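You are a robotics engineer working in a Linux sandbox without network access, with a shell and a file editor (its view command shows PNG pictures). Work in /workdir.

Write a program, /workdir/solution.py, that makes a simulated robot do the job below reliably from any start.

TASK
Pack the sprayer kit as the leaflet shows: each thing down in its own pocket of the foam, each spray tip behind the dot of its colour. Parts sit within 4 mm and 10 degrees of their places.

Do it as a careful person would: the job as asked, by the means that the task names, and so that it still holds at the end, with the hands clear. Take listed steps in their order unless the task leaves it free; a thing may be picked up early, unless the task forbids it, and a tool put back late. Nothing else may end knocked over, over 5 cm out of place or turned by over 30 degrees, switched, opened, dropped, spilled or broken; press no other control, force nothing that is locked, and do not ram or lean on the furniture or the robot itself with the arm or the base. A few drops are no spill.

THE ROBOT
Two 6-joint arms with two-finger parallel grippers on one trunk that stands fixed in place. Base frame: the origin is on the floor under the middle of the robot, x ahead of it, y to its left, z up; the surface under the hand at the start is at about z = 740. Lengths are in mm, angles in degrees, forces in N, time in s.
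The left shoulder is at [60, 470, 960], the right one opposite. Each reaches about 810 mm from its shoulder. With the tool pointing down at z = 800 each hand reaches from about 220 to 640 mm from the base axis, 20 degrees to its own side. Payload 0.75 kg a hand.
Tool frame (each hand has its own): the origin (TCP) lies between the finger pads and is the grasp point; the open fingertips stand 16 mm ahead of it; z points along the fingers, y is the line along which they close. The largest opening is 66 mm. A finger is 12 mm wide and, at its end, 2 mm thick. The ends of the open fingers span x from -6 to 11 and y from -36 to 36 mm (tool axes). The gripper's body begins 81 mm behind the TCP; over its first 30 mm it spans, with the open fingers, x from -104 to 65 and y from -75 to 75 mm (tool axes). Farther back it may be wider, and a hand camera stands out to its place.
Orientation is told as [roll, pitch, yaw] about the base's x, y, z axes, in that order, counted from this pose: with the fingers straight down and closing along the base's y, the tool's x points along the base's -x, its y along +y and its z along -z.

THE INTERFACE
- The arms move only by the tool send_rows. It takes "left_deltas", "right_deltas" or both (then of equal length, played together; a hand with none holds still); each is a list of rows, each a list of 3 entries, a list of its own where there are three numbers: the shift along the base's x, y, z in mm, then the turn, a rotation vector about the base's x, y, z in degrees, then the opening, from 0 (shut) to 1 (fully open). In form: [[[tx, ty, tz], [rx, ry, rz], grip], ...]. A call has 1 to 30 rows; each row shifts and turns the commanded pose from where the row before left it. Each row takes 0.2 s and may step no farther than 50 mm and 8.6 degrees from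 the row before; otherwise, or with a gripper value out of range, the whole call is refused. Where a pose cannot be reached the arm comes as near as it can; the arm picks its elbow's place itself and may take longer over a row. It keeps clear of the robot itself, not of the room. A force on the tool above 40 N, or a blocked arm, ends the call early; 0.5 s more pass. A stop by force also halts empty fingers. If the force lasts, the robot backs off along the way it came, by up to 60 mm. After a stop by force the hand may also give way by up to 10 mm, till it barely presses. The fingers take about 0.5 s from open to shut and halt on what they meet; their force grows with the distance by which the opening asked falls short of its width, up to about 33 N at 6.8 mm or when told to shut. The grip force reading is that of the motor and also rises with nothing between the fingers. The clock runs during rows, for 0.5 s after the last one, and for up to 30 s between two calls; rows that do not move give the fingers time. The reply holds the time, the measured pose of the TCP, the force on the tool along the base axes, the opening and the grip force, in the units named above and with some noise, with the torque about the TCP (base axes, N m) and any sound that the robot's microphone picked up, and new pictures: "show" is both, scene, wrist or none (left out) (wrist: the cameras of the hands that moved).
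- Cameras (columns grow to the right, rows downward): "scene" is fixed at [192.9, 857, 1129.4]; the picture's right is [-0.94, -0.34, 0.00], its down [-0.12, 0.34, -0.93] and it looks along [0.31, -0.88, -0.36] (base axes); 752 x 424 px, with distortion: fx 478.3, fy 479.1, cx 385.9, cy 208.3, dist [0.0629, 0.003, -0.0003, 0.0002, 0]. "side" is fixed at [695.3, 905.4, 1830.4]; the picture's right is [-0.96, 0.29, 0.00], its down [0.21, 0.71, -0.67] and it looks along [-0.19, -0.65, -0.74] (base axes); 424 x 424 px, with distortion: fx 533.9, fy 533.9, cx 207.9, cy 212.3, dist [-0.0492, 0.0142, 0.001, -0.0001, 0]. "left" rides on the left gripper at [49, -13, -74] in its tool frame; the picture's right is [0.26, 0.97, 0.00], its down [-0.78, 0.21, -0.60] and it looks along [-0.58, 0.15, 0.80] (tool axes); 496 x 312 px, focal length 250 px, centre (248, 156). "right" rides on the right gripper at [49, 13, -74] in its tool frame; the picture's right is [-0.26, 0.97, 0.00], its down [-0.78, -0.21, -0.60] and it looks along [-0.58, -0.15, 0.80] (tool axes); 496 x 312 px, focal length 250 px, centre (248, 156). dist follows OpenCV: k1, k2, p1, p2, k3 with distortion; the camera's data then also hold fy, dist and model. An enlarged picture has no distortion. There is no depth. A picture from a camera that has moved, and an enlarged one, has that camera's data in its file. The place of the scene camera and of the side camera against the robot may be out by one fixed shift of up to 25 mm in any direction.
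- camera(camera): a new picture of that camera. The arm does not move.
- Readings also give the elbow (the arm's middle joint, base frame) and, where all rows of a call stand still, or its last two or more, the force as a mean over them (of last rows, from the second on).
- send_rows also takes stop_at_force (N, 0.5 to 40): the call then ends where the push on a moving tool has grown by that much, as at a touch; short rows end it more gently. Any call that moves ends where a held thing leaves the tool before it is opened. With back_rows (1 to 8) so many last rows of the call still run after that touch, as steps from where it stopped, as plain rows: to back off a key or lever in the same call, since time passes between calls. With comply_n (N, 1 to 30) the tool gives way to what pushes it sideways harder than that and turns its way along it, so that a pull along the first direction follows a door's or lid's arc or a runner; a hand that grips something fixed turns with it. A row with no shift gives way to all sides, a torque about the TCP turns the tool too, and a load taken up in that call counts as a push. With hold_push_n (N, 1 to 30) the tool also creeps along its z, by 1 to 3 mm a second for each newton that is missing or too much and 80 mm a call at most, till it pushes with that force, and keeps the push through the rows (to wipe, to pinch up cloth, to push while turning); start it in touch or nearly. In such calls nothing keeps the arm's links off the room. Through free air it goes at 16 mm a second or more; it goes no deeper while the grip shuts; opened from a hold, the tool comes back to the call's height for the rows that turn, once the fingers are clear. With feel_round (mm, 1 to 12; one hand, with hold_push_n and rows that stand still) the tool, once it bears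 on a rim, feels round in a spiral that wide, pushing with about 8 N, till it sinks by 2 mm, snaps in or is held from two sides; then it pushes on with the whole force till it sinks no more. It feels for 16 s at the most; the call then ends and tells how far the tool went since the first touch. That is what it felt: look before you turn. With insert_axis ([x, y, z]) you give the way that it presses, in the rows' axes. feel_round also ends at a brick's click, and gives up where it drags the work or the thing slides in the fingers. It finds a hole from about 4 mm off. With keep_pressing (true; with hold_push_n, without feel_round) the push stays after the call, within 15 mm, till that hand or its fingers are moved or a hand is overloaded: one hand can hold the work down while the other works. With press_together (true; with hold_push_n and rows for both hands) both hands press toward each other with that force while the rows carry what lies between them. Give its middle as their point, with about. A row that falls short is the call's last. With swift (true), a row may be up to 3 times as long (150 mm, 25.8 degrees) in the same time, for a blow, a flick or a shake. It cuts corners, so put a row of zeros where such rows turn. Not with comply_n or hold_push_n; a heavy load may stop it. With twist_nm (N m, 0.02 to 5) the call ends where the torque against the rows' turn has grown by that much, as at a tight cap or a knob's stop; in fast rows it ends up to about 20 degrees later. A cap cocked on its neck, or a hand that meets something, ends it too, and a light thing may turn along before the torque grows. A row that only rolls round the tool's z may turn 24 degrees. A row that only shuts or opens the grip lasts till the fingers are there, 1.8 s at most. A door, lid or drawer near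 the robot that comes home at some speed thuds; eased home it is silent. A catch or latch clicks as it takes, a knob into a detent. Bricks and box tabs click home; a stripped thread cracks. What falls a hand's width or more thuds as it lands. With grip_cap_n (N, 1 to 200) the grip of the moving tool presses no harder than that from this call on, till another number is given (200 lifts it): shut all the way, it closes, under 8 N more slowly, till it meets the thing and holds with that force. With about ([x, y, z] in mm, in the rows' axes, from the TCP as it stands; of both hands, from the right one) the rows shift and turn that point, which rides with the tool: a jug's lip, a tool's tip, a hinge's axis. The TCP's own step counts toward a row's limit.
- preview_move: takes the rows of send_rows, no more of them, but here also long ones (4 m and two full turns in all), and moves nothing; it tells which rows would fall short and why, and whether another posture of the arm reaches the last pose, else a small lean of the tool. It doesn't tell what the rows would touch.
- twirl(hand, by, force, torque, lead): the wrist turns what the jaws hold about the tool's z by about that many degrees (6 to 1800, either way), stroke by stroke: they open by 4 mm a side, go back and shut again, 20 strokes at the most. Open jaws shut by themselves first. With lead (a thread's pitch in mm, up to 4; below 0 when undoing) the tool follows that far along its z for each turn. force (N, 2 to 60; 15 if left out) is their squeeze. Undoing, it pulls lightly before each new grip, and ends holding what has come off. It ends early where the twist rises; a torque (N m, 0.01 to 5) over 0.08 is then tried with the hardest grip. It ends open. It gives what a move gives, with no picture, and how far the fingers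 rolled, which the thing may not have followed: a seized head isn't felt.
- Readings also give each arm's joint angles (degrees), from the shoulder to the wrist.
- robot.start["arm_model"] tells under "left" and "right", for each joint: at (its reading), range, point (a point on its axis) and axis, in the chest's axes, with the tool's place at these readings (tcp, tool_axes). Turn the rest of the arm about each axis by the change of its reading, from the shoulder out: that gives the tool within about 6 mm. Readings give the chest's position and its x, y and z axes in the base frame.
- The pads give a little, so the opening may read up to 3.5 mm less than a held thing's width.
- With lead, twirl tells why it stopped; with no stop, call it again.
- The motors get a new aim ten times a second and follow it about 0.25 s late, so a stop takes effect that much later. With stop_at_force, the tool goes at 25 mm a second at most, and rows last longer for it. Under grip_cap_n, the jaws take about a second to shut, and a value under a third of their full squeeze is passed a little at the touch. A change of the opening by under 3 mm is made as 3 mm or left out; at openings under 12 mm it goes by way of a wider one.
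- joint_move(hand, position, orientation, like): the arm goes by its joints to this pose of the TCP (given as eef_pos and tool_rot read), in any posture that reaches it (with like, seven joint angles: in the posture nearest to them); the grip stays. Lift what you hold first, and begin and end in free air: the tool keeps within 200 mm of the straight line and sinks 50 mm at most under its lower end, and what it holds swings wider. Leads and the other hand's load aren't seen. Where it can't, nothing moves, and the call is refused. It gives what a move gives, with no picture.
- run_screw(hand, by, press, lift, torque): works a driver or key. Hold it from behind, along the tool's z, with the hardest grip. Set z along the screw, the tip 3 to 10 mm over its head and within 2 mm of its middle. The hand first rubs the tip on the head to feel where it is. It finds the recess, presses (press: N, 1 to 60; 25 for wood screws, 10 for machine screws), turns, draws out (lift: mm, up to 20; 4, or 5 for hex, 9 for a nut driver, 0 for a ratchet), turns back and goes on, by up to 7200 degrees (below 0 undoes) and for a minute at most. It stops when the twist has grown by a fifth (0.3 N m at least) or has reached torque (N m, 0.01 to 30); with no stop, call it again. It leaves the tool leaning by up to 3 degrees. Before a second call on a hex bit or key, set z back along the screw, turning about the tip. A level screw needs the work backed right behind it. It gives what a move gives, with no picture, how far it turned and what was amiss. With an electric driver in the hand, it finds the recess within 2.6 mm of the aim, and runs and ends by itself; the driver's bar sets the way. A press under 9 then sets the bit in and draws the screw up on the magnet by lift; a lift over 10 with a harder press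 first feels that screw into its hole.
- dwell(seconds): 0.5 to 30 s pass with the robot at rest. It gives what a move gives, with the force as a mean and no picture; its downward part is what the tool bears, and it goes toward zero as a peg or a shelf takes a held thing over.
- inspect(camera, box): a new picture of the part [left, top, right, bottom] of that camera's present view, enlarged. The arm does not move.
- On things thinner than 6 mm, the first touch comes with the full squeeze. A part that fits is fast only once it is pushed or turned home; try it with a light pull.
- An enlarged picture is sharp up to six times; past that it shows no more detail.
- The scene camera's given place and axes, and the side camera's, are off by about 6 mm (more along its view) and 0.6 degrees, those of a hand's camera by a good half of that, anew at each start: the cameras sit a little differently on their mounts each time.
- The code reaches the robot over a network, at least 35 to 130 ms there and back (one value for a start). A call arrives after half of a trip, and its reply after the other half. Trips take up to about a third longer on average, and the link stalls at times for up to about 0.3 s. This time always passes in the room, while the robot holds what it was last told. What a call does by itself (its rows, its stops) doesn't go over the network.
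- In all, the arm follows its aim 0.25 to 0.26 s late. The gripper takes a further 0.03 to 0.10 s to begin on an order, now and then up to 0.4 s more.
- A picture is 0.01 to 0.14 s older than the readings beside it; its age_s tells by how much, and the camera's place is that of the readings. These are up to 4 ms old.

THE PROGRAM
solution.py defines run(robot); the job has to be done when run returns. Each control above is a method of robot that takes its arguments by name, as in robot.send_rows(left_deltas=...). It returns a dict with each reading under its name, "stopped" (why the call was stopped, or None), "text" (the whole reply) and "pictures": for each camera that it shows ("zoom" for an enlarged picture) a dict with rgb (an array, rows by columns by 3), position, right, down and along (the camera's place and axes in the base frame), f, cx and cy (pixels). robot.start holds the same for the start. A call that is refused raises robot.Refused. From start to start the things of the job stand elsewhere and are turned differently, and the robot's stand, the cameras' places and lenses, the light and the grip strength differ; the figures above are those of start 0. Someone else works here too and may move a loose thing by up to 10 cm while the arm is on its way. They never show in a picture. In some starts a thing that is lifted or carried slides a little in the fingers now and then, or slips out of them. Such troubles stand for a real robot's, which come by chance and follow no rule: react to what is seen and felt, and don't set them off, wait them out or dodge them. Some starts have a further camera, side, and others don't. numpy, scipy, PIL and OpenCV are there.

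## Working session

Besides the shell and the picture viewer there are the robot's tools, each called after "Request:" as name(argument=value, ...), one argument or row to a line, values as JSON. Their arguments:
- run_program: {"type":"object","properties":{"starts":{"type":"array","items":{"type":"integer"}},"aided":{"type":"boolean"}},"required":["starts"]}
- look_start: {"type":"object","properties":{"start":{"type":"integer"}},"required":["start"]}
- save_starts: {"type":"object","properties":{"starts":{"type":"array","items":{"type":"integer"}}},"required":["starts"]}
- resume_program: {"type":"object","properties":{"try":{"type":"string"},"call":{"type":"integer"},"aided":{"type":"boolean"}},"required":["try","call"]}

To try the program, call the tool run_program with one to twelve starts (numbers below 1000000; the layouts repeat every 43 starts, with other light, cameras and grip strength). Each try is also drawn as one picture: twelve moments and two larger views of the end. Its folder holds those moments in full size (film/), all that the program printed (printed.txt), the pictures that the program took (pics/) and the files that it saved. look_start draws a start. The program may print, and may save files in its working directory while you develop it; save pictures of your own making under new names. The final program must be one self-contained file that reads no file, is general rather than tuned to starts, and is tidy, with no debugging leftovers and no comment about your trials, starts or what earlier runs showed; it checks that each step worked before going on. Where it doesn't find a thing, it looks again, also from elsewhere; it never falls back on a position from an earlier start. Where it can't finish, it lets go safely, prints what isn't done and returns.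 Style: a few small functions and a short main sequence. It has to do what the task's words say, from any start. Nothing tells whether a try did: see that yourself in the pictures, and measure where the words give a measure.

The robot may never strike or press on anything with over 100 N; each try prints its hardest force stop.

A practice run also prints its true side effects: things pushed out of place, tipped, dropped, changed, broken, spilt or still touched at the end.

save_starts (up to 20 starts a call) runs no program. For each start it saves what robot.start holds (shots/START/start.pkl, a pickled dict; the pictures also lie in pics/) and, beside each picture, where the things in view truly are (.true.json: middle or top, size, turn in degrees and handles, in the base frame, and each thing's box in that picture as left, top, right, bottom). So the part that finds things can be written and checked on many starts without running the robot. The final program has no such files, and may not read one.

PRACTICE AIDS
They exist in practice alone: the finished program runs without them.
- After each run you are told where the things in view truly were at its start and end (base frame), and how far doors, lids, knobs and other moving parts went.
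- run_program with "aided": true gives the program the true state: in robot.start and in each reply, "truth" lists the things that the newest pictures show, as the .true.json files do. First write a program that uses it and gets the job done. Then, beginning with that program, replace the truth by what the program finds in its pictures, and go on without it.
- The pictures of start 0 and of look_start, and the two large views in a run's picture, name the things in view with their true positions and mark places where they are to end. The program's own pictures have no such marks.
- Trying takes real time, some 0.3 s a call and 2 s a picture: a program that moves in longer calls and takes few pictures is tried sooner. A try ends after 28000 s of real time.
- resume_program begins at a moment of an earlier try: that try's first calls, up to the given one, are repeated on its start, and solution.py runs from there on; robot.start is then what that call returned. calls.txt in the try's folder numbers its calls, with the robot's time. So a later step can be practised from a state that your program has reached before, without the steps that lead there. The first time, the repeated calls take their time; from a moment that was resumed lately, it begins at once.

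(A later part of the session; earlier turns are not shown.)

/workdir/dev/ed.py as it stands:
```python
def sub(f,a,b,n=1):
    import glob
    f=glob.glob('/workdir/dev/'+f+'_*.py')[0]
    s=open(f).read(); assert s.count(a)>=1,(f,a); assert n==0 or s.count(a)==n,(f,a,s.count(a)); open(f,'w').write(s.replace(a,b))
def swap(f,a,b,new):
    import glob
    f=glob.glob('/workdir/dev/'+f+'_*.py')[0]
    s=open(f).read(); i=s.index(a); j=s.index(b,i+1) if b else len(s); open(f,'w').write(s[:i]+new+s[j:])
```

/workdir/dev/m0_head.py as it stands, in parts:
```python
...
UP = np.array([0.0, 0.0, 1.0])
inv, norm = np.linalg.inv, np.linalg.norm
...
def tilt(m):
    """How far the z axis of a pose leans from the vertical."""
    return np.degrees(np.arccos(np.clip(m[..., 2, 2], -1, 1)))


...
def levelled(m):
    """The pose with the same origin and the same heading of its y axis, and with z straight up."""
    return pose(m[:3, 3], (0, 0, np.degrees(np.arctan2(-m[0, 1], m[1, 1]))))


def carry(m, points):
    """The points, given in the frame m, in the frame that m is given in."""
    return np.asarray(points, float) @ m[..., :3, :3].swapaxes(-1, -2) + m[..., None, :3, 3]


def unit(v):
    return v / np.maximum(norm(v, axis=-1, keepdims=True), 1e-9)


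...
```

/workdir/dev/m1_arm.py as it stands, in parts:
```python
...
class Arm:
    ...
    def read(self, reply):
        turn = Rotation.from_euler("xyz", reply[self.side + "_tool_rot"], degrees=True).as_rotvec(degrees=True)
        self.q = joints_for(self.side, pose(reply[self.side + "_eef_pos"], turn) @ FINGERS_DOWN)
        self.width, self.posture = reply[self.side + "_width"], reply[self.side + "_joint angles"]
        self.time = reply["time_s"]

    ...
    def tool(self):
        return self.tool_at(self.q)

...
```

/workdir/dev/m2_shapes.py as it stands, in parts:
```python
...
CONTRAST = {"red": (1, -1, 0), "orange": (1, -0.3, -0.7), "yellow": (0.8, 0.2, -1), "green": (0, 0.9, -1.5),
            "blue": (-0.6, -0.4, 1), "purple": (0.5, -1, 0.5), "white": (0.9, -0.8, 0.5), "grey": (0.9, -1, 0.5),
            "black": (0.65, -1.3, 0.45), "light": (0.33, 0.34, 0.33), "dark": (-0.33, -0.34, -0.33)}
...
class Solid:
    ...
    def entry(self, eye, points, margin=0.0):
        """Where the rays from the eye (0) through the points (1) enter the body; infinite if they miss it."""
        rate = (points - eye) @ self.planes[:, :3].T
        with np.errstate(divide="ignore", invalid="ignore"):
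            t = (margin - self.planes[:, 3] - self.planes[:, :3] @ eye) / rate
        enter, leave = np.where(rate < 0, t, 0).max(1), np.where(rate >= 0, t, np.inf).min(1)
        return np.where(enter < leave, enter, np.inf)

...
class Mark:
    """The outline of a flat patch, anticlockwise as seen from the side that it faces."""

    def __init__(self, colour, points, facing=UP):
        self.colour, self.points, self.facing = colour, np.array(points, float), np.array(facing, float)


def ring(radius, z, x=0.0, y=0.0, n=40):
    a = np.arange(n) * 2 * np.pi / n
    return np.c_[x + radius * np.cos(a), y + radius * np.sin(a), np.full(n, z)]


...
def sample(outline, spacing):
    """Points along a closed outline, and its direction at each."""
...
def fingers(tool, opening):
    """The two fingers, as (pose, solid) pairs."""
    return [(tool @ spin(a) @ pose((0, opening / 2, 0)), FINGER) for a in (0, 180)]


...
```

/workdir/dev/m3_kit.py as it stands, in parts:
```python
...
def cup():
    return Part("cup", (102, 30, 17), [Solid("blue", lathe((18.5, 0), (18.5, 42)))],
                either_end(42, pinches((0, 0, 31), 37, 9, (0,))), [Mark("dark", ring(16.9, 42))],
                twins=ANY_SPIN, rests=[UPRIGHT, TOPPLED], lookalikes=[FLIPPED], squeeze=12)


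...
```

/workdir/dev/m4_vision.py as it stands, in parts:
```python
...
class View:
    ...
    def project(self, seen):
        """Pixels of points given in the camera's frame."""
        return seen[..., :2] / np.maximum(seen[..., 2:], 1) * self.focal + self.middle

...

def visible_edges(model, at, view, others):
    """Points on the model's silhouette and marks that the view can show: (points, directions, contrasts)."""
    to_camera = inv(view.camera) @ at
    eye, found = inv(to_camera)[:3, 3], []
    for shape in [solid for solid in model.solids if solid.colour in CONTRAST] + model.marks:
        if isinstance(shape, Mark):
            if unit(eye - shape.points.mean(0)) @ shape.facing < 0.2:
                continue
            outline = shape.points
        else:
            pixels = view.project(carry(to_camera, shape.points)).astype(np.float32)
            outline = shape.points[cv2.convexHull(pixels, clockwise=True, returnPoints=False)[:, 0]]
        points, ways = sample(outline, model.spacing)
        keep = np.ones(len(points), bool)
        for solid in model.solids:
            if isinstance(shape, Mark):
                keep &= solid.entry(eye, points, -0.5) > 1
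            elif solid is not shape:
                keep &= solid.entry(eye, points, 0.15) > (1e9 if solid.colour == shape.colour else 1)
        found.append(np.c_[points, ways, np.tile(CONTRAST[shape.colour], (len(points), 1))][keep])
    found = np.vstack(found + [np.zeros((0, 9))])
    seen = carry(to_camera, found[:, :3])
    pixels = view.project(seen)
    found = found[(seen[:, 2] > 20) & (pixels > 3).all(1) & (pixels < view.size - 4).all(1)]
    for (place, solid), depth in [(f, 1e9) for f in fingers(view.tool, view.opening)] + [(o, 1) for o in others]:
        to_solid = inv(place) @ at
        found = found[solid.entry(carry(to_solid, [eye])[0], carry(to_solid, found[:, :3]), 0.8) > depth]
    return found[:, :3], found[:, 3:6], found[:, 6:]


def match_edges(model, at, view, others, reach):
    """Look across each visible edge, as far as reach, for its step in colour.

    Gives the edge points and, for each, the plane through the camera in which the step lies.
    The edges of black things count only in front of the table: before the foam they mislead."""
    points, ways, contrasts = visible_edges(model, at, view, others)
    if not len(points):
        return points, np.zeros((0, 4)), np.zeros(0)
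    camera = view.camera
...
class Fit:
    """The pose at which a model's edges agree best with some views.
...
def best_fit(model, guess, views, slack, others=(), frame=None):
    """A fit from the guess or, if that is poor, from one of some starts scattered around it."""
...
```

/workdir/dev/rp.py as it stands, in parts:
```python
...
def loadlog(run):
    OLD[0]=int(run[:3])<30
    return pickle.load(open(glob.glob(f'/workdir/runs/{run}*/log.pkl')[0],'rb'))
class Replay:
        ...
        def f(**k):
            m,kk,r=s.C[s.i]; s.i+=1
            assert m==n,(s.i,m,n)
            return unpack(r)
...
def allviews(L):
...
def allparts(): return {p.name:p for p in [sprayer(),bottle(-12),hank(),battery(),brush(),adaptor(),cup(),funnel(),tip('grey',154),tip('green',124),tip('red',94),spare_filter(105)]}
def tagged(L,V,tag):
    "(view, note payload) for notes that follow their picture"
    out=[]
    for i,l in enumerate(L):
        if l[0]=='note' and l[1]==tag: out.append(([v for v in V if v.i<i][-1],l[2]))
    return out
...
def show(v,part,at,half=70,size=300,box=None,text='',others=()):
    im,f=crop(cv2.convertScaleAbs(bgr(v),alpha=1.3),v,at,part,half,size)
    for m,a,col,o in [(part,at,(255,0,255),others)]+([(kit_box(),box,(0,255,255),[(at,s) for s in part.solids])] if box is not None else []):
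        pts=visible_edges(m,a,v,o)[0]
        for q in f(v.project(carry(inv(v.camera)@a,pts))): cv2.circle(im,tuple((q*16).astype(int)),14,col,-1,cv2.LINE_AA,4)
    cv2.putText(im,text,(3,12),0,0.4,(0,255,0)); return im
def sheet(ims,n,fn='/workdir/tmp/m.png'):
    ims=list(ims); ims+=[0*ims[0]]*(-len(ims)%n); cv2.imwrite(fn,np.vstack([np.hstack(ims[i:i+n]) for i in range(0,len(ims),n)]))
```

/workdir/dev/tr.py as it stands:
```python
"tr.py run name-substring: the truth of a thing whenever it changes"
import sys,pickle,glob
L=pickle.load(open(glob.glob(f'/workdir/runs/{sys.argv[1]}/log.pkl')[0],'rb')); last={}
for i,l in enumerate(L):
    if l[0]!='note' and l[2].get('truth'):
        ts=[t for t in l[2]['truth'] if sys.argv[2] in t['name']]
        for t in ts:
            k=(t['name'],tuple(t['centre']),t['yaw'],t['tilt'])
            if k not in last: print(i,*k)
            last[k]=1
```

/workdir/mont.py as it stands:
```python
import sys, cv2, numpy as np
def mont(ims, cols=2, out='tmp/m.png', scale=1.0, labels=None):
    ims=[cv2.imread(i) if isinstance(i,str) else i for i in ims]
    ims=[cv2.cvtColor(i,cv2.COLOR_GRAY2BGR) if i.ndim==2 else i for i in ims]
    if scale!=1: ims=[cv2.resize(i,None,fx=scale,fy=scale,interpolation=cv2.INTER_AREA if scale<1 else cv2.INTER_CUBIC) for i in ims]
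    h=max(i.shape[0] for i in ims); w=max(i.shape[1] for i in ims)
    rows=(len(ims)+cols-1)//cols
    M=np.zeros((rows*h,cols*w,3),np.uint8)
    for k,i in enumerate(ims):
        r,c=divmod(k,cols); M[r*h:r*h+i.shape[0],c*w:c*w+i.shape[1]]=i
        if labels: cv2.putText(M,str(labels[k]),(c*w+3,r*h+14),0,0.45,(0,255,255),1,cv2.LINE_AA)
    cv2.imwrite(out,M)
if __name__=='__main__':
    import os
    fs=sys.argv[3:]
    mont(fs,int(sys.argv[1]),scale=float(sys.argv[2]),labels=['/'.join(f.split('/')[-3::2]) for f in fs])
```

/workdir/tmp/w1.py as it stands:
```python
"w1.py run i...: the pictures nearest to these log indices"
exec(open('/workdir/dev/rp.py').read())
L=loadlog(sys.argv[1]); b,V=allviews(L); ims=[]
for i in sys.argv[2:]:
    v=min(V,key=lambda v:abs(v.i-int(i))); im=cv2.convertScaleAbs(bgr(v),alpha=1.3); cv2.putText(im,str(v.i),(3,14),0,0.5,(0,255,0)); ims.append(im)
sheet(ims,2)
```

```bash
cd /workdir && sed -n '101,112p;142,152p;165,175p;188,198p;211,221p;234,244p' runs/031_start55/say.txt | cut -c1-330 | grep -v 'held\|close'; cat dev/ins.py; python3 dev/ins.py 031
```

```text
brush left cost 3 total 3 lean 20  None
  grip 10.8/12.2 q 0.98 n 61 [ 1.4 -1.  -0.  -0.1 -0.2  0.1  0.1] [-0.7 -1.2 -0.3]
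  box  q 0.84 n 90 [-0.8 -0.3 -0.  -0.1  0.  -0.1 -0. ]
  box  q 0.92 n 58 [-0.2  0.2 -0.2 -0.2  0.1  0.1  0.2]
     (0.6 1.0 -15.3)(0.5 0.6 -12.2)(0.6 0.8 -10.3)(0.8 1.0 -8.6)(0.8 0.9 -6.2)(0.3 0.6 -4.2)(0.0 0.4 -3.3)(-0.2 0.7 -3.0)(-0.6 1.4 -2.9)(-0.8 1.1 -2.0) [-1.   1.1 -0.5] [1.3 0.3 0.2]
  tries 1 spare 2.0
  box  q 0.90 n 213 [ 1.1  0.7 -0.   0.   0.1 -0.1  0.5]
brush left cost 2 total 2 lean 21  None
  grip 10.8/12.2 q 1.00 n 38 [-0.  -0.7  0.   0.   0.   0.1 -0. ] [ 0.4 -0.8  1.3]
  box  q 0.99 n 198 [ 1.  -0.5 -0.  -0.   0.1  0.   0.2]
  box  q 0.85 n 67 [-0.2  0.2 -0.   0.   0.1 -0.1  0.1]
     (-1.1 0.7 -14.4)(-0.5 -0.1 -10.4)(-0.4 -0.3 -9.1)(-0.0 -0.6 -6.6)(-0.0 -1.1 -3.6)(0.1 -1.2 -3.3)(-0.0 -1.1 -3.1)(-0.0 -0.9 -2.7) [ 0.2 -0.5 -0.9] [-0.3  0.1  0.8]
  tries 2 spare 3.0
brush left cost 2 total 2 lean 15  None
  grip 10.8/12.2 q 1.00 n 35 [ 1.1 -0.8 -0.  -0.  -0.1  0.5 -0.5] [ 0.1 -1.   0.4]
  box  q 0.86 n 90 [-0.5  0.5 -0.  -0.   0.  -0.   0. ]
  box  q 0.91 n 58 [-2.9 -0.3 -0.2 -0.2  0.2 -0.   0.2]
     (0.3 0.1 -15.5)(0.4 -0.4 -12.1)(0.2 -0.2 -10.4)(0.2 -0.4 -7.8)(0.2 -0.2 -6.2)(0.3 -0.2 -5.4)(-0.2 0.4 -4.6)(-0.3 0.8 -3.5)(-0.4 1.2 -1.8) [-0.4  1.6 -0.7] [ 0.3 -0.1 -0.5]
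  tries 3 spare 2.2
brush left cost 2 total 2 lean 15  None
  grip 10.8/12.2 q 1.00 n 35 [ 1.3  0.4  0.  -0.  -0.1  0.1 -0.4] [0.6 0.  0.7]
  box  q 0.85 n 89 [ 0.1 -0.6  0.   0.   0.   0.1  0. ]
  box  q 0.87 n 54 [ 0.2 -0.  -0.2 -0.2  0.2 -0.   0.2]
     (-0.7 0.3 -15.2)(-0.1 0.5 -12.6)(0.3 0.2 -11.6)(0.6 -0.0 -9.0)(0.4 -0.0 -7.2)(0.6 -0.2 -4.2)(0.5 -0.2 -3.5)(0.3 0.2 -3.1)(0.3 0.8 -2.4)(0.2 1.0 -1.1) [-0.   1.  -0.5] [ 0.6 -0.   0.4]
  tries 4 spare 2.4
brush left cost 2 total 2 lean 21  None
  grip 10.8/12.2 q 1.00 n 38 [-0.8 -0.7  0.   0.   0.2  0.1  0.1] [ 0.8 -0.8  0.7]
  box  q 0.98 n 195 [ 0.9  0.4 -0.  -0.   0.1  0.   0.2]
  box  q 0.98 n 79 [-0.2 -0.2 -0.1 -0.   0.1 -0.1  0.3]
     (1.0 0.0 -15.2)(1.1 0.1 -12.5)(0.8 0.1 -10.4)(0.7 -0.2 -7.3)(0.7 -0.2 -6.1)(0.6 -0.1 -4.8)(0.6 -0.1 -4.7)(0.4 0.1 -3.7) [ 0.7  0.6 -1. ] [ 0.1 -0.   0.3]
  tries 5 spare 2.4
brush left cost 2 total 2 lean 15  None
  grip 10.8/12.2 q 1.00 n 35 [ 1.1  0.5 -0.  -0.  -0.1  0.3 -0.5] [-0.6  0.1  0.6]
  box  q 0.83 n 88 [-0.2  0.1 -0.  -0.   0.  -0.   0.1]
  box  q 0.89 n 56 [-0.3 -0.2 -0.2 -0.1  0.1  0.2  0.1]
     (-0.7 0.2 -13.7)(-0.1 -0.4 -9.8)(-0.3 -0.2 -7.5)(-0.3 -0.0 -6.2)(-0.7 0.3 -4.2)(-0.8 0.7 -3.2)(-0.9 1.2 -2.8)(-1.2 1.3 -2.7)(-0.8 1.3 -2.0)(-0.8 1.3 -1.1) [-1.   1.1  0.1] [0.9 0.5 0.2]
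  tries 6 spare 2.8
"ins.py run-prefix: insertions: shorts of each attempt, spare, and the check after"
import sys,glob,re
for d in sorted(glob.glob(f'/workdir/runs/{sys.argv[1]}*')):
    out=[];sh=[];name=None;pend=None
    for l in open(d+'/say.txt'):
        m=re.match(r'(\w[\w ]*) (left|right) cost \d+ total \w+ lean (\d+) *(\(.stop)?',l)
        if m: name=m[1].replace('cable ','');sh=[];lean=m[3];stop=m[4]
        if l.startswith('     ('): sh.append('%.0f'%-float(re.search(r'\[ *(\S+) +(\S+) +([-\d.]+) *\]',l)[3]))
        m=re.match(r'  tries (\d+)(?: spare (\S+))?',l)
        if m: pend=f"{name}/{lean} {','.join(sh)}"; sh=[]; out.append(pend+(' FAIL' if m[1]=='99' else ''))
        m=re.match(r'  check .* q (\S+) n \d+ \[(.*)\]',l)
        if m and pend:
            z=float(m[2].split()[2]); out[-1]+=(' z%+.0f'%z if abs(z)>1.5 else '')+(' q'+m[1] if float(m[1])<0.75 else ''); pend=None
    print(d.split('/')[-1],' | '.join(out))
031_start46 sprayer/23 1 | bottle/30 0 | bottle/30 1 | hank/35 -0 | battery/28 -0 | brush/20 1 | adaptor/25 19,18,18 FAIL | adaptor/25 1 | cup/25 1 | funnel/25 1 | grey tip/25 1 | green tip/25 -0 | red tip/25 0 | filter/43 1 | filter/25 0
031_start47 sprayer/7 -0 | bottle/40 0 | bottle/30 0 | battery/15 0 | brush/20 0 | adaptor/35 0 | cup/25 -0 | funnel/35 0 | funnel/36 14,5 | grey tip/25 1 | green tip/30 -0 | red tip/20 1 | filter/20 0 | filter/20 -0 | hank/30 0
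031_start55 sprayer/18 0 | bottle/20 -1 | bottle/30 -1 | hank/25 -0 | battery/20 -1 | brush/20 0 z+3 | brush/21 1 z+4 | brush/15 1 z+3 | brush/15 0 z+3 | brush/21 1 z+4 | brush/15 -0 z+3 | brush/18 5,5,0 z+2 | brush/21 2,1 z+2 | brush/16 5,1 z+2 | adaptor/25 -0 | cup/25 1 | funnel/25 -0 | grey tip/25 1 | green tip/25 0 | red tip/25 -0 | filter/25 -0 | filter/25 0
031_start58 sprayer/38 1 | bottle/35 1 | bottle/30 0 | hank/26 0 | battery/35 0 | brush/35 -1 | adaptor/30 0 | cup/25 -0 z-8 q0.44 | cup/13 0 z-3 q0.41 | cup/24 0 | funnel/25 1 | grey tip/26 2 | green tip/25 -0 | red tip/30 -1 | filter/25 1 | filter/31 1
031_start59 sprayer/43 0 | bottle/44 0 | bottle/30 -0 | hank/21 0 | battery/25 1 | brush/25 0 | adaptor/25 1 | cup/35 1 | funnel/45 4 | grey tip/30 3 | green tip/25 -1 | red tip/25 -2 | filter/25 0 | filter/25 1
031_start61 sprayer/28 1 | bottle/25 -0 | bottle/25 -0 | hank/20 -1 | battery/31 -0 | brush/25 1 z+3 | brush/16 -0 | adaptor/25 -0 | cup/30 1 | funnel/25 1 | grey tip/25 -0 | green tip/25 0 | red tip/25 1 | filter/25 -1 | filter/25 -0
```

```bash
cd /workdir && grep -v '^     ' runs/031_start58/say.txt | grep -v '  box \|held' | awk '/^cup/{f=1} f' | head -48 | cut -c1-150; python3 dev/tr.py 031_start58 cup | awk 'NR%2==1' | head -40
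```

```text
cup right cost 0 total 43 lean 0 ('stop', array([366., -98., 740.]), 0) None
  close q 1.00 n 203 [ 0.1 -0.2 -0.1 -1.  -0.5  1.4  0.1]
  close q 1.00 n 203 [-0.1  0.1 -0.   0.1  0.1 -0.1  0.1]
  grip 36.5/37.0 q 1.00 n 138 [-0.8 -2.1 -0.   0.1  0.2  3.1  0.7] [ 1.4 -1.8  1. ]
  rivals [483. 337.]
  check cup q 0.93 n 514 [-0.1 -0.6  0.2 -0.  -0.6  0.2 -0. ]
cup left cost 3 total 3 lean 25  None
  close q 0.74 n 109 [-0.2 -0.1  0.1  0.1  0.   2.7 -0. ]
  close q 0.90 n 183 [-0.  -0.1  0.2  0.9 -2.1 -2.4  0.4]
  grip 35.6/37.0 q 0.62 n 63 [ 0.1 -1.4 -0.  -0.   0.  -1.4 -0.2] [ 0.7 -0.7  0.8]
  tries 1 spare 0.9
  rivals [8. 6.]
  check cup q 0.44 n 175 [ -3.7   0.1  -7.9 -10.5  18.4  -0.5   0.4]
  rivals [11.  9.]
  check cup q 0.41 n 268 [ 0.6  0.6 -8.5 -2.5 -1.6 -0.2  0.5]
TROUBLE the cup does not lie as expected 
  find cup 0.47 (array([411.2, 231.3, 789.8]), 139) [0.47, 0.29, 0.28, 0.2, 0.2, 0.19]
  rivals [34. 47.]
  check cup q 0.98 n 477 [ 0.   0.1 -0.1 -0.1 -0.2  0.3 -0.1]
  rivals [55. 75.]
  check cup q 0.98 n 762 [ 0.   0.1 -0.   0.1  0.1 -0.1 -0.1]
cup left cost 2 total 2 lean 13  None
  close q 0.68 n 127 [ 0.8 -0.2  0.1 -0.1 -0.2 -4.9  0.1]
  close q 0.78 n 146 [ 0.5 -0.6  0.  -0.4  0.  -4.9  0. ]
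  grip 36.7/37.0 q 0.75 n 80 [-0.3  0.4 -0.   0.   0.   0.8 -0. ] [-1.   1.   0.9]
  tries 2 spare 0.2
  rivals [7. 5.]
  check cup q 0.41 n 176 [ 1.  -1.  -3.  -9.2 -2.2 -0.7  0.7]
  rivals [14.  8.]
  check cup q 0.46 n 314 [  0.4  -1.1  -4.5 -11.4  -0.4   0.3   1.1]
TROUBLE the cup does not lie as expected 
  find cup 0.80 (array([410.9, 231.8, 790.3]), 126) [0.8, 0.29, 0.25, 0.24, 0.22, 0.21]
  rivals [37. 47.]
  check cup q 0.96 n 490 [ 0.  -0.   0.1  0.1 -0.  -0.1 -0. ]
  rivals [58. 76.]
  check cup q 0.97 n 779 [ 0.   0.   0.   0.3  0.4 -0.2 -0. ]
cup left cost 2 total 2 lean 24  None
  close q 0.82 n 163 [ 0.3 -0.2  0.1  0.  -0.1 -2.3  0. ]
  close q 0.82 n 167 [ 0.3  0.5  0.1  1.1 -0.1 -1.6  0.1]
  grip 35.6/37.0 q 0.65 n 69 [-0.   0.2  0.  -0.   0.  -0.3  0.2] [-0.2  0.3  1.1]
  tries 3 spare 0.3
  rivals [42. 22.]
  check cup q 0.98 n 424 [-0.5 -0.7  0.3 -0.  -0.2  0.4  0. ]
funnel right cost 3 total 45 lean 30 ('stop', array([378., -92., 740.]), 0) None
  close q 0.92 n 155 [-1.5  0.5  0.4 -0.3  0.1 -0.2  0. ]
  close q 0.99 n 165 [ 0.1  0.1  0.2  0.1 -0.2  0.4 -0. ]
  grip 10.0/11.0 q 1.00 n 112 [-0.1  1.2 -0.  -0.  -0.  -0.4 -0.1] [1.5 0.9 2.2]
  check funnel q 0.95 n 393 [ 0.6  1.4  0.2 -0.3 -0.1  0.   0.1]
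0 dosing cup (572.0, -425.0, 761.0) -164.0 0
827 dosing cup (569.0, -427.0, 840.0) -164.0 1
833 dosing cup (363.0, -100.0, 778.0) -75.0 0
835 dosing cup (361.0, -102.0, 773.0) -75.0 1
837 dosing cup (360.0, -103.0, 766.0) -75.0 2
839 dosing cup (361.0, -102.0, 762.0) -75.0 2
842 dosing cup (362.0, -102.0, 761.0) -75.0 2
869 dosing cup (362.0, -100.0, 839.0) -74.0 1
873 dosing cup (410.0, 234.0, 868.0) -77.0 7
880 dosing cup (407.0, 239.0, 805.0) -77.0 8
882 dosing cup (405.0, 240.0, 798.0) -77.0 8
884 dosing cup (406.0, 238.0, 797.0) -75.0 12
886 dosing cup (407.0, 237.0, 796.0) -74.0 15
888 dosing cup (407.0, 235.0, 795.0) -72.0 20
890 dosing cup (407.0, 235.0, 795.0) -72.0 23
893 dosing cup (408.0, 235.0, 795.0) -73.0 21
895 dosing cup (408.0, 234.0, 794.0) -73.0 27
897 dosing cup (407.0, 232.0, 793.0) -72.0 33
899 dosing cup (407.0, 231.0, 791.0) -70.0 39
974 dosing cup (407.0, 229.0, 790.0) -67.0 43
980 dosing cup (407.0, 238.0, 863.0) -58.0 12
985 dosing cup (406.0, 239.0, 815.0) -57.0 13
990 dosing cup (406.0, 239.0, 804.0) -56.0 13
992 dosing cup (406.0, 239.0, 800.0) -56.0 13
994 dosing cup (406.0, 239.0, 797.0) -56.0 13
997 dosing cup (406.0, 238.0, 796.0) -48.0 22
999 dosing cup (406.0, 237.0, 796.0) -46.0 26
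1001 dosing cup (407.0, 236.0, 795.0) -42.0 30
1003 dosing cup (407.0, 235.0, 795.0) -41.0 32
1005 dosing cup (407.0, 234.0, 794.0) -40.0 37
1007 dosing cup (407.0, 232.0, 793.0) -38.0 43
1009 dosing cup (407.0, 231.0, 792.0) -35.0 49
1087 dosing cup (407.0, 229.0, 790.0) -33.0 54
1091 dosing cup (407.0, 229.0, 875.0) -33.0 54
1097 dosing cup (408.0, 236.0, 817.0) -43.0 1
1102 dosing cup (409.0, 235.0, 808.0) -43.0 1
1104 dosing cup (408.0, 236.0, 803.0) -43.0 1
1106 dosing cup (408.0, 236.0, 799.0) -43.0 1
1108 dosing cup (408.0, 236.0, 794.0) -43.0 1
1110 dosing cup (407.0, 235.0, 790.0) -43.0 2
```

```bash
cd /workdir && grep -v 'xxx' runs/031_start58/say.txt | awk '/^cup left/{f=1} f' | grep 'held\|tries\|^cup\|^     \|grip' | head -24 | cut -c1-260; python3 tmp/w1.py 031_start58 862 866 870 874 878 981
```

```text
cup left cost 3 total 3 lean 25  None
  grip 35.6/37.0 q 0.62 n 63 [ 0.1 -1.4 -0.  -0.   0.  -1.4 -0.2] [ 0.7 -0.7  0.8]
  held q 0.59 n 60 | q 0.78 n 120 [ 0.3  0.1 -0.9 -1.5  8.3 -0.7  0. ] True
  held q 0.79 n 124 | q 0.83 n 128 [-0.2 -0.2  0.4 -2.1  0.5 -0.8  0.1] True
  held q 0.81 n 127 | q 0.84 n 130 [-0.2 -0.2  0.3 -1.5  0.3 -0.9  0.1] True
     (0.1 -1.2 -28.0)(0.8 -1.9 -24.4)(1.3 -2.4 -21.6)(0.4 -0.5 -19.7)(0.3 0.0 -19.3)(0.0 1.3 -18.6)(-0.2 2.1 -17.9)(-0.5 3.2 -17.1)(-0.5 4.2 -16.1)(-0.5 4.5 -15.2)(-0.8 4.0 -14.0)(-0.7 3.3 -13.0)(-1.1 0.0 -10.8)(-1.1 -0.2 -10.2)(-1.1 -0.8 -7.1)(-1.1 -0.7 -5.7)
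  tries 1 spare 0.9
cup left cost 2 total 2 lean 13  None
  grip 36.7/37.0 q 0.75 n 80 [-0.3  0.4 -0.   0.   0.   0.8 -0. ] [-1.   1.   0.9]
  held q 0.68 n 73 | q 0.84 n 138 [-0.1 -0.1  0.7  0.5 12.4  0.6  0.1] True
  held q 0.80 n 129 | q 0.87 n 140 [  1.2   0.1  -2.5  -2.9 -20.7  -1.3  -0. ] True
  held q 0.81 n 131 | q 0.82 n 132 [  1.1  -0.   -2.4  -2.1 -20.1  -1.1   0.1] True
     (0.2 -0.7 -29.5)(0.2 -0.3 -26.5)(0.2 -0.0 -24.3)(0.0 -0.2 -22.9)(-0.3 -0.0 -20.7)(0.1 -0.1 -19.2)(0.2 -0.1 -19.0)(-0.0 1.1 -18.1)(-0.1 1.5 -15.6)(-0.2 2.3 -15.1)(-0.3 2.5 -14.7)(-0.5 2.4 -13.4)(-1.0 1.3 -10.3)(-1.0 1.3 -10.2)(-0.8 1.6 -9.4)(-1.2 1.1 -6.3)
  tries 2 spare 0.2
cup left cost 2 total 2 lean 24  None
  grip 35.6/37.0 q 0.65 n 69 [-0.   0.2  0.  -0.   0.  -0.3  0.2] [-0.2  0.3  1.1]
  held q 0.70 n 74 | q 0.80 n 127 [ 1.   0.  -2.2 -0.2 -5.8  0.1  0. ] True
  held q 0.84 n 89 | q 0.91 n 144 [ 1.2  0.1 -1.8 -2.3 -9.  -1.  -0. ] True
  held q 0.83 n 87 | q 0.80 n 85 [ 0.2 -0.  -0.1 -0.1  1.9  0.   0. ] True
     (-0.4 0.2 -30.0)(0.2 -0.2 -26.7)(0.1 -0.3 -24.7)(-0.0 -0.1 -22.5)(0.2 -0.3 -21.0)(0.5 -0.3 -18.0)(0.2 -0.1 -16.2)(0.4 -0.0 -14.7)(0.6 0.1 -11.7)(0.2 0.5 -10.2)(0.8 0.6 -7.7)(0.4 0.4 -6.4)(0.6 -0.0 -3.9)(1.0 -0.1 -1.3) [ 0.6  0.2 -0.4] [ 0.1 -0.5 -0.1]
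  tries 3 spare 0.3
  grip 10.0/11.0 q 1.00 n 112 [-0.1  1.2 -0.  -0.  -0.  -0.4 -0.1] [1.5 0.9 2.2]
  held q 1.00 n 113 | q 1.00 n 112 [ 0.4  0.1 -0.1  0.2 -0.7  0.  -0.2] True
  held q 0.98 n 111 | q 1.00 n 113 [ 0.1 -0.   0.3  0.2 -0.   0.1 -0.2] True
```

View /workdir/tmp/m.png

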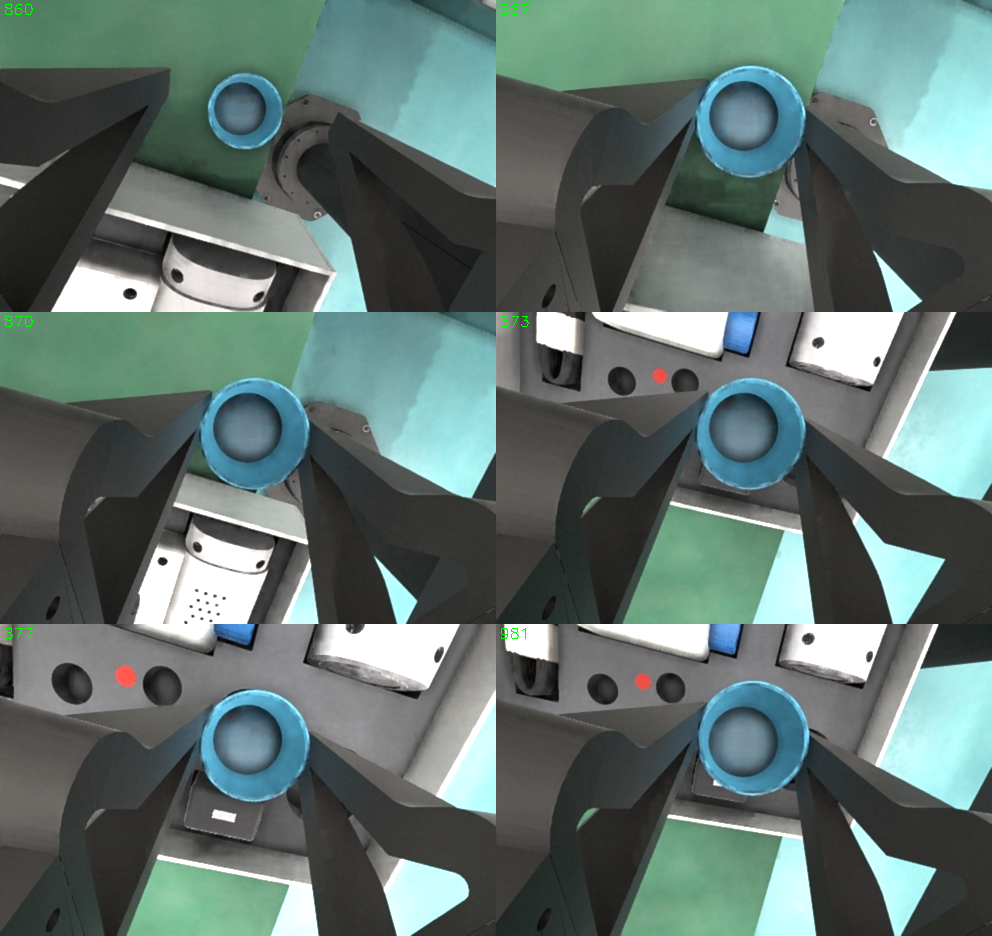

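```bash
cd /workdir && cat tmp/r3.py; cat > tmp/e.py <<'EOF'
import sys; sys.path.insert(0,'dev')
from ed import *
sub('m2','''    """The outline of a flat patch, anticlockwise as seen from the side that it faces."""

    def __init__(self, colour, points, facing=UP):
        self.colour, self.points, self.facing = colour, np.array(points, float), np.array(facing, float)
''','''    """The anticlockwise outline of a flat patch that faces up; a sunk one is the floor of a round well this deep."""

    def __init__(self, colour, points, sunk=0.0):
        self.colour, self.points, self.sunk = colour, np.array(points, float), sunk
''')
swap('m4','def visible_edges(','def match_edges(','''def shown_outline(model, shape, eye, pixels):
    """Points on a mark or on a solid's silhouette, with their directions, but for those hidden or seen end on."""
    if isinstance(shape, Mark):
        points, ways = sample(shape.points, model.spacing)
        keep = unit(eye - points)[:, 2] > 0.2
        if shape.sunk:
            mouth = points + (eye - points) * shape.sunk / (eye - points)[:, 2:]
            keep &= norm(mouth[:, :2], axis=1) < norm(points[:, :2], axis=1) - 1.5
        else:
            keep &= np.all([solid.entry(eye, points, -0.5) > 1 for solid in model.solids], 0)
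    else:
        corners = cv2.convexHull(pixels.astype(np.float32), clockwise=True, returnPoints=False)[:, 0]
        points, ways = sample(shape.points[corners], model.spacing)
        keep = abs((ways * unit(eye - points)).sum(1)) < 0.96
        for solid in set(model.solids) - {shape}:
            keep &= solid.entry(eye, points, 0.15) > (1e9 if solid.colour == shape.colour else 1)
    return np.c_[points, ways, np.tile(CONTRAST[shape.colour], (len(points), 1))][keep]


def visible_edges(model, at, view, others):
    """Points on the model's silhouette and marks that the view can show: (points, directions, contrasts)."""
    to_camera = inv(view.camera) @ at
    eye = inv(to_camera)[:3, 3]
    found = np.vstack([shown_outline(model, shape, eye, view.project(carry(to_camera, shape.points)))
                       for shape in model.solids + model.marks if shape.colour in CONTRAST])
    seen = carry(to_camera, found[:, :3])
    pixels = view.project(seen)
    found = found[(seen[:, 2] > 20) & (pixels > 3).all(1) & (pixels < view.size - 4).all(1)]
    for (place, solid), depth in [(f, 1e9) for f in fingers(view.tool, view.opening)] + [(o, 1) for o in others]:
        to_solid = inv(place) @ at
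        found = found[solid.entry(carry(to_solid, [eye])[0], carry(to_solid, found[:, :3]), 0.8) > depth]
    return found[:, :3], found[:, 3:6], found[:, 6:]


''')
sub('m3','[Mark("dark", ring(16.9, 42))]','[Mark("dark", ring(16.9, 42)), Mark("dark", ring(16.9, 2), 40)]')
EOF
python3 tmp/e.py; grep -n 'facing' dev/m*.py; cat > tmp/k1.py <<'EOF'
exec(open('/workdir/dev/rp.py').read())
ims=[]; P=cup()
for run in sys.argv[1:]:
    L=loadlog(run); b,V=allviews(L)
    T=[(v,r) for v,r in tagged(L,V,'close') if r[0]=='cup'][:2]+[(v,r) for v,r in tagged(L,V,'grip') if r[0]=='cup'][:2]
    for v,r in T:
        at=levelled(r[2]); f=Fit(P,at,[v],(2,2,0.8,1,1,0.1),(3,2,1,1))
        ims.append(show(v,P,f.pose,half=65,size=300,text='%s q%.2f n%d %s'%(run[-2:],f.quality,f.count,f.change[2:5].round(1))))
sheet(ims,4)
EOF
python3 tmp/k1.py 031_start58 031_start46 031_start59 031_start55
```

```text
"r3.py run name first last: predicted vs true held part, in box frame, per call"
import sys; sys.path.insert(0,'/workdir/dev')
from rp import *
run,name=sys.argv[1:3]; a,z=map(int,sys.argv[3:5]); P=allparts()[name]
L=loadlog(run); b,V=allviews(L); arms={x.side:x for x in b.arms}; fp=None
for i,l in enumerate(L[:z]):
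    if l[0]=='note':
        if l[1]=='box' and l[2][3]: fp,held=l[2][0],l[2][3][1]; arm=[v for v in V if v.i<i][-1].arm
        continue
    if i<a or fp is None or arm.side+'_eef_pos' not in l[2]: continue
    arm.read(l[2]); T=l[2].get('truth') or []
    tb=[t for t in T if t['name']=='kit box']; tp=[t for t in T if name.split()[-1] in t['name']]
    if not tb or not tp: continue
    B=pose((*tb[0]['centre'][:2],TABLE),(0,0,tb[0]['yaw'])); t=max(tp,key=lambda t:t['centre'][2])
    m=inv(fp)@arm.tool@held
    print(i,'mine',carry(m,[P.middle])[0].round(1),turn_of(m).round(1),'true',carry(inv(B),[t['centre']])[0].round(1),t['tilt'])
print(P.middle+P.seat[:3,3])
```

View /workdir/tmp/m.png

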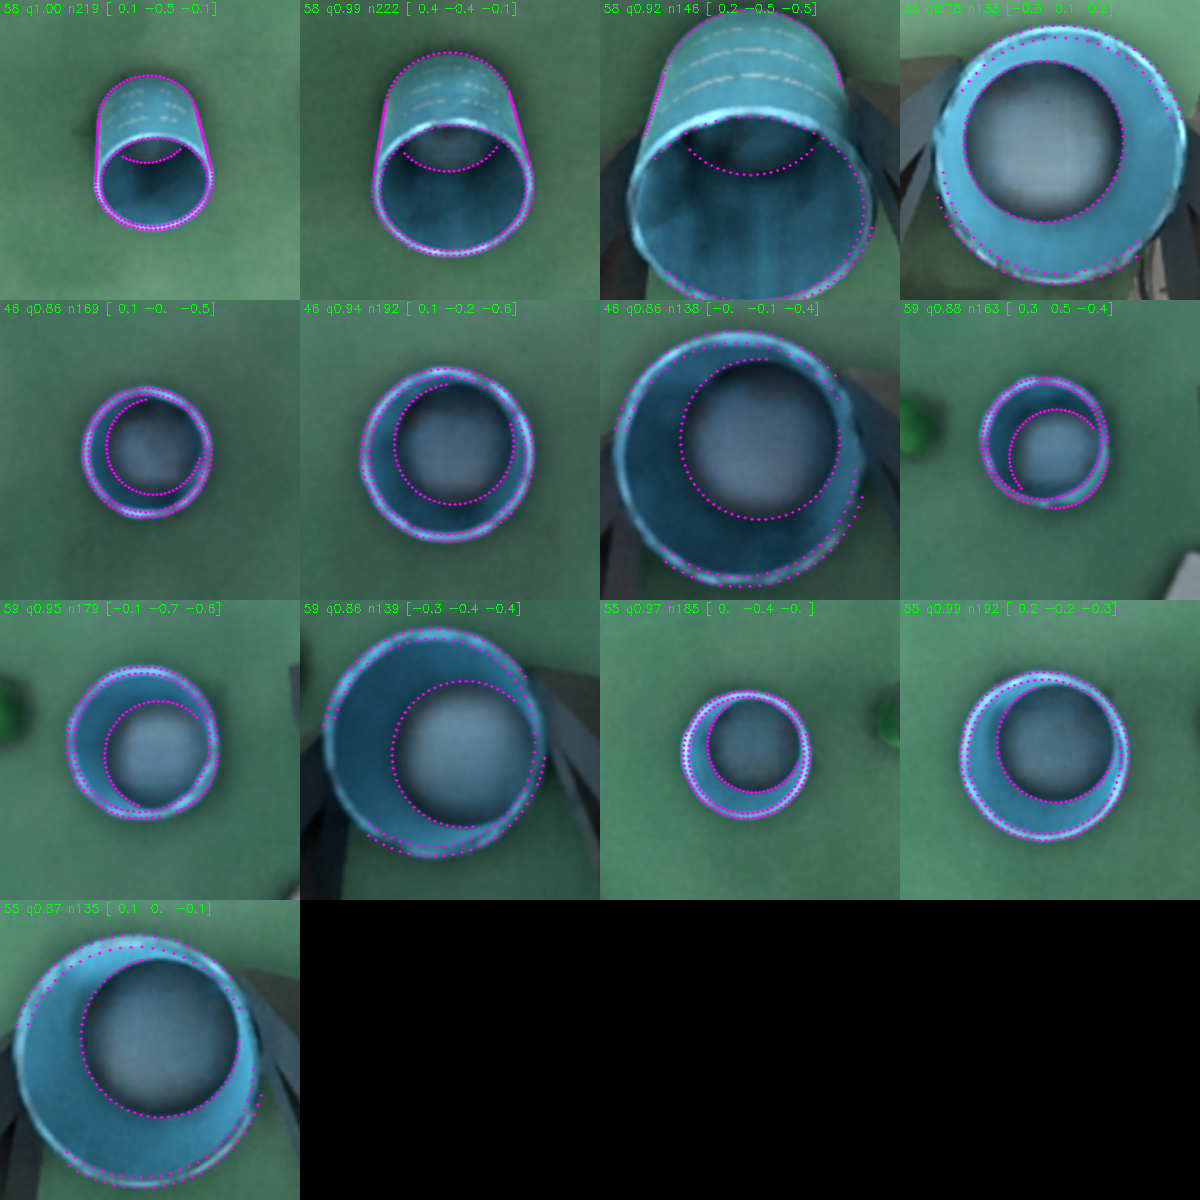

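```bash
cd /workdir && sed -i 's/Mark("dark", ring(16.9, 2), 40)/Mark("grey", ring(16.9, 2), 40)/' dev/m3_kit.py && cat > tmp/k2.py <<'EOF'
"in-hand check vs. truth, chained from each grip"
exec(open('/workdir/dev/rp.py').read())
import collections
PS=allparts(); st=collections.defaultdict(list)
for run in sys.argv[1:]:
    L=loadlog(run); b,V=allviews(L)
    for i,l in enumerate(L):
        if l[0]!='note' or l[1] not in('grip','held'): continue
        v=[v for v in V if v.i<i][-1]; P=PS[l[2][0]]; key=P.name.split()[-1]
        if l[1]=='grip':
            fit=Fit(P,l[2][1],[v],(0.3,2,0.1,0.2,0.2,3),(3,2,1,1),(),levelled(v.tool)); held=inv(v.tool)@fit.pose; continue
        same=Fit(P,v.tool@held,[v],(0.1,)*6,(1,1))
        moved=best_fit(P,v.tool@held,[v],(5,0.5,5,1.5,10,1.5),frame=v.tool)
        telling=moved.seen>0.7*len(visible_edges(P,moved.pose,v,())[0])
        ad=telling and moved.quality>max(same.quality+0.15,0.6)
        if ad: held=inv(v.tool)@moved.pose
        T=[t for t in L[v.i][2].get('truth',[]) if key in t['name']]
        if not T: continue
        c=carry(v.tool@held,[P.middle])[0]; t=min(T,key=lambda t:norm(c-t['centre'])); tl=tilt(v.tool@held)
        if key in('filter',): tl=min(tl,180-tl); t['tilt']=min(t['tilt'],180-t['tilt'])
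        e=abs(tl-t['tilt']); st[key].append((same.quality,e,ad))
        if ad or e>4 and key!='battery': print(run,i,P.name,'same %.2f moved %.2f'%(same.quality,moved.quality),'ADOPT' if ad else '',moved.change[:6].round(1),'tilt %.0f true %.0f'%(tl,t['tilt']))
for k,a in st.items(): a=np.array(a); print(k,len(a),'q p10 %.2f med %.2f'%tuple(np.percentile(a[:,0],[10,50])),'tilt err med %.1f'%np.median(a[:,1]))
EOF
(OMP_NUM_THREADS=1 python3 tmp/k2.py 031_start46 031_start47 031_start55 030_start8 030_start9 > tmp/o1.txt 2>&1 &); OMP_NUM_THREADS=1 python3 tmp/k2.py 031_start58 031_start59 031_start61 030_start17 030_start18; sleep 20; cat tmp/o1.txt
```

```text
031_start58 871 cup same 0.55 moved 0.76 ADOPT [ 0.  -0.  -0.3 -2.4  1.1 -1.1] tilt 0 true 1
031_start59 199 sprayer same 0.65 moved 0.87 ADOPT [ 0.6 -0.2 -0.9  0.1  1.7 -0.3] tilt 5 true 3
031_start59 1050 filter same 0.76 moved 0.94 ADOPT [-0.9  0.1  1.1 -1.5  3.3 -0.6] tilt 2 true 2
031_start59 1054 filter same 0.56 moved 0.97 ADOPT [ 2.  -0.1 -2.3 -1.2 -3.7 -0.7] tilt 3 true 1
031_start61 291 bottle same 0.76 moved 1.00 ADOPT [-1.7  0.1  3.3  0.2  1.2  0.1] tilt 1 true 1
031_start61 596 battery same 0.82 moved 1.00 ADOPT [-0.5  0.2  1.1 -0.4  1.5 -0.5] tilt 1 true 22
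031_start61 712 brush same 0.67 moved 0.99 ADOPT [-2.3  0.2  2.7 -1.2  4.  -0. ] tilt 1 true 4
031_start61 829 cup same 0.60 moved 0.84 ADOPT [-0.3  1.3  0.6  1.2 -0.4  2.1] tilt 1 true 1
031_start61 833 cup same 0.61 moved 0.92 ADOPT [-1.  -0.3  1.6 -1.6  3.6 -1. ] tilt 3 true 3
030_start17 948 green tip same 0.80 moved 0.95 ADOPT [ 1.   0.2 -1.7 -0.2 -0.2  0.1] tilt 0 true 0
030_start17 1100 filter same 0.65 moved 0.97 ADOPT [ 0.9  0.  -1.4 -0.1  2.6 -0.1] tilt 2 true 2
030_start18 1051 filter same 0.76 moved 1.00 ADOPT [ 1.2  0.1 -2.3 -0.6  2.7 -0.4] tilt 0 true 1
bottle 50 q p10 0.95 med 0.99 tilt err med 0.6
sprayer 28 q p10 0.71 med 0.77 tilt err med 0.3
hank 25 q p10 0.76 med 0.88 tilt err med 0.7
battery 17 q p10 0.95 med 1.00 tilt err med 6.1
brush 19 q p10 0.90 med 0.96 tilt err med 0.6
adaptor 17 q p10 1.00 med 1.00 tilt err med 0.6
cup 23 q p10 0.64 med 0.83 tilt err med 0.4
funnel 18 q p10 0.95 med 1.00 tilt err med 0.4
tip 55 q p10 0.87 med 0.97 tilt err med 0.3
filter 34 q p10 0.77 med 0.89 tilt err med 0.6
031_start46 917 filter same 0.77 moved 0.93 ADOPT [ 1.2 -0.  -2.5 -1.3  0.8 -1.6] tilt 2 true 2
031_start47 129 sprayer same 0.68 moved 0.89 ADOPT [ 0.4  0.1  0.6 -0.1 -3.1  0.8] tilt 2 true 2
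031_start47 135 sprayer same 0.83 moved 1.00 ADOPT [-2.1 -0.4 -0.2 -0.3  3.5 -0.2] tilt 4 true 4
031_start47 957 funnel same 0.08 moved 1.00 ADOPT [-2.2  0.4  1.3 -1.4  9.9 -0.1] tilt 2 true 1
031_start47 986 funnel same 0.02 moved 1.00 ADOPT [ 2.8  0.6  0.2  1.7 -9.7  3.1] tilt 10 true 11
031_start47 1402 cable hank same 0.71 moved 0.87 ADOPT [-1.  -0.8  1.6  0.   1.   0.8] tilt 3 true 1
031_start55 947 brush same 0.57 moved 0.98 ADOPT [-2.2 -0.4  1.7  1.3  3.3  0.2] tilt 3 true 1
031_start55 1048 brush same 0.54 moved 0.98 ADOPT [-1.5 -0.5  1.1  1.4  1.2  0.7] tilt 2 true 3
031_start55 1272 cup same 0.31 moved 0.84 ADOPT [-1.1 -0.1 -0.5 -0.3 -0.4 -0.4] tilt 1 true 1
030_start8 670 funnel same 0.80 moved 0.98 ADOPT [-1.8  0.   2.7 -0.  -1.6 -0.2] tilt 2 true 2
030_start9 811 filter same 0.80 moved 1.00 ADOPT [ 0.2  0.3 -0.8 -0.1  1.2  0.3] tilt 1 true 1
sprayer 15 q p10 0.76 med 0.79 tilt err med 0.4
bottle 38 q p10 0.94 med 0.98 tilt err med 0.8
hank 17 q p10 0.72 med 0.81 tilt err med 0.5
battery 15 q p10 0.89 med 0.99 tilt err med 2.3
brush 47 q p10 0.90 med 0.98 tilt err med 0.5
adaptor 21 q p10 1.00 med 1.00 tilt err med 0.7
cup 15 q p10 0.74 med 0.84 tilt err med 0.3
funnel 21 q p10 0.80 med 0.98 tilt err med 0.6
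tip 47 q p10 0.85 med 0.97 tilt err med 0.5
filter 32 q p10 0.85 med 0.95 tilt err med 0.6
```

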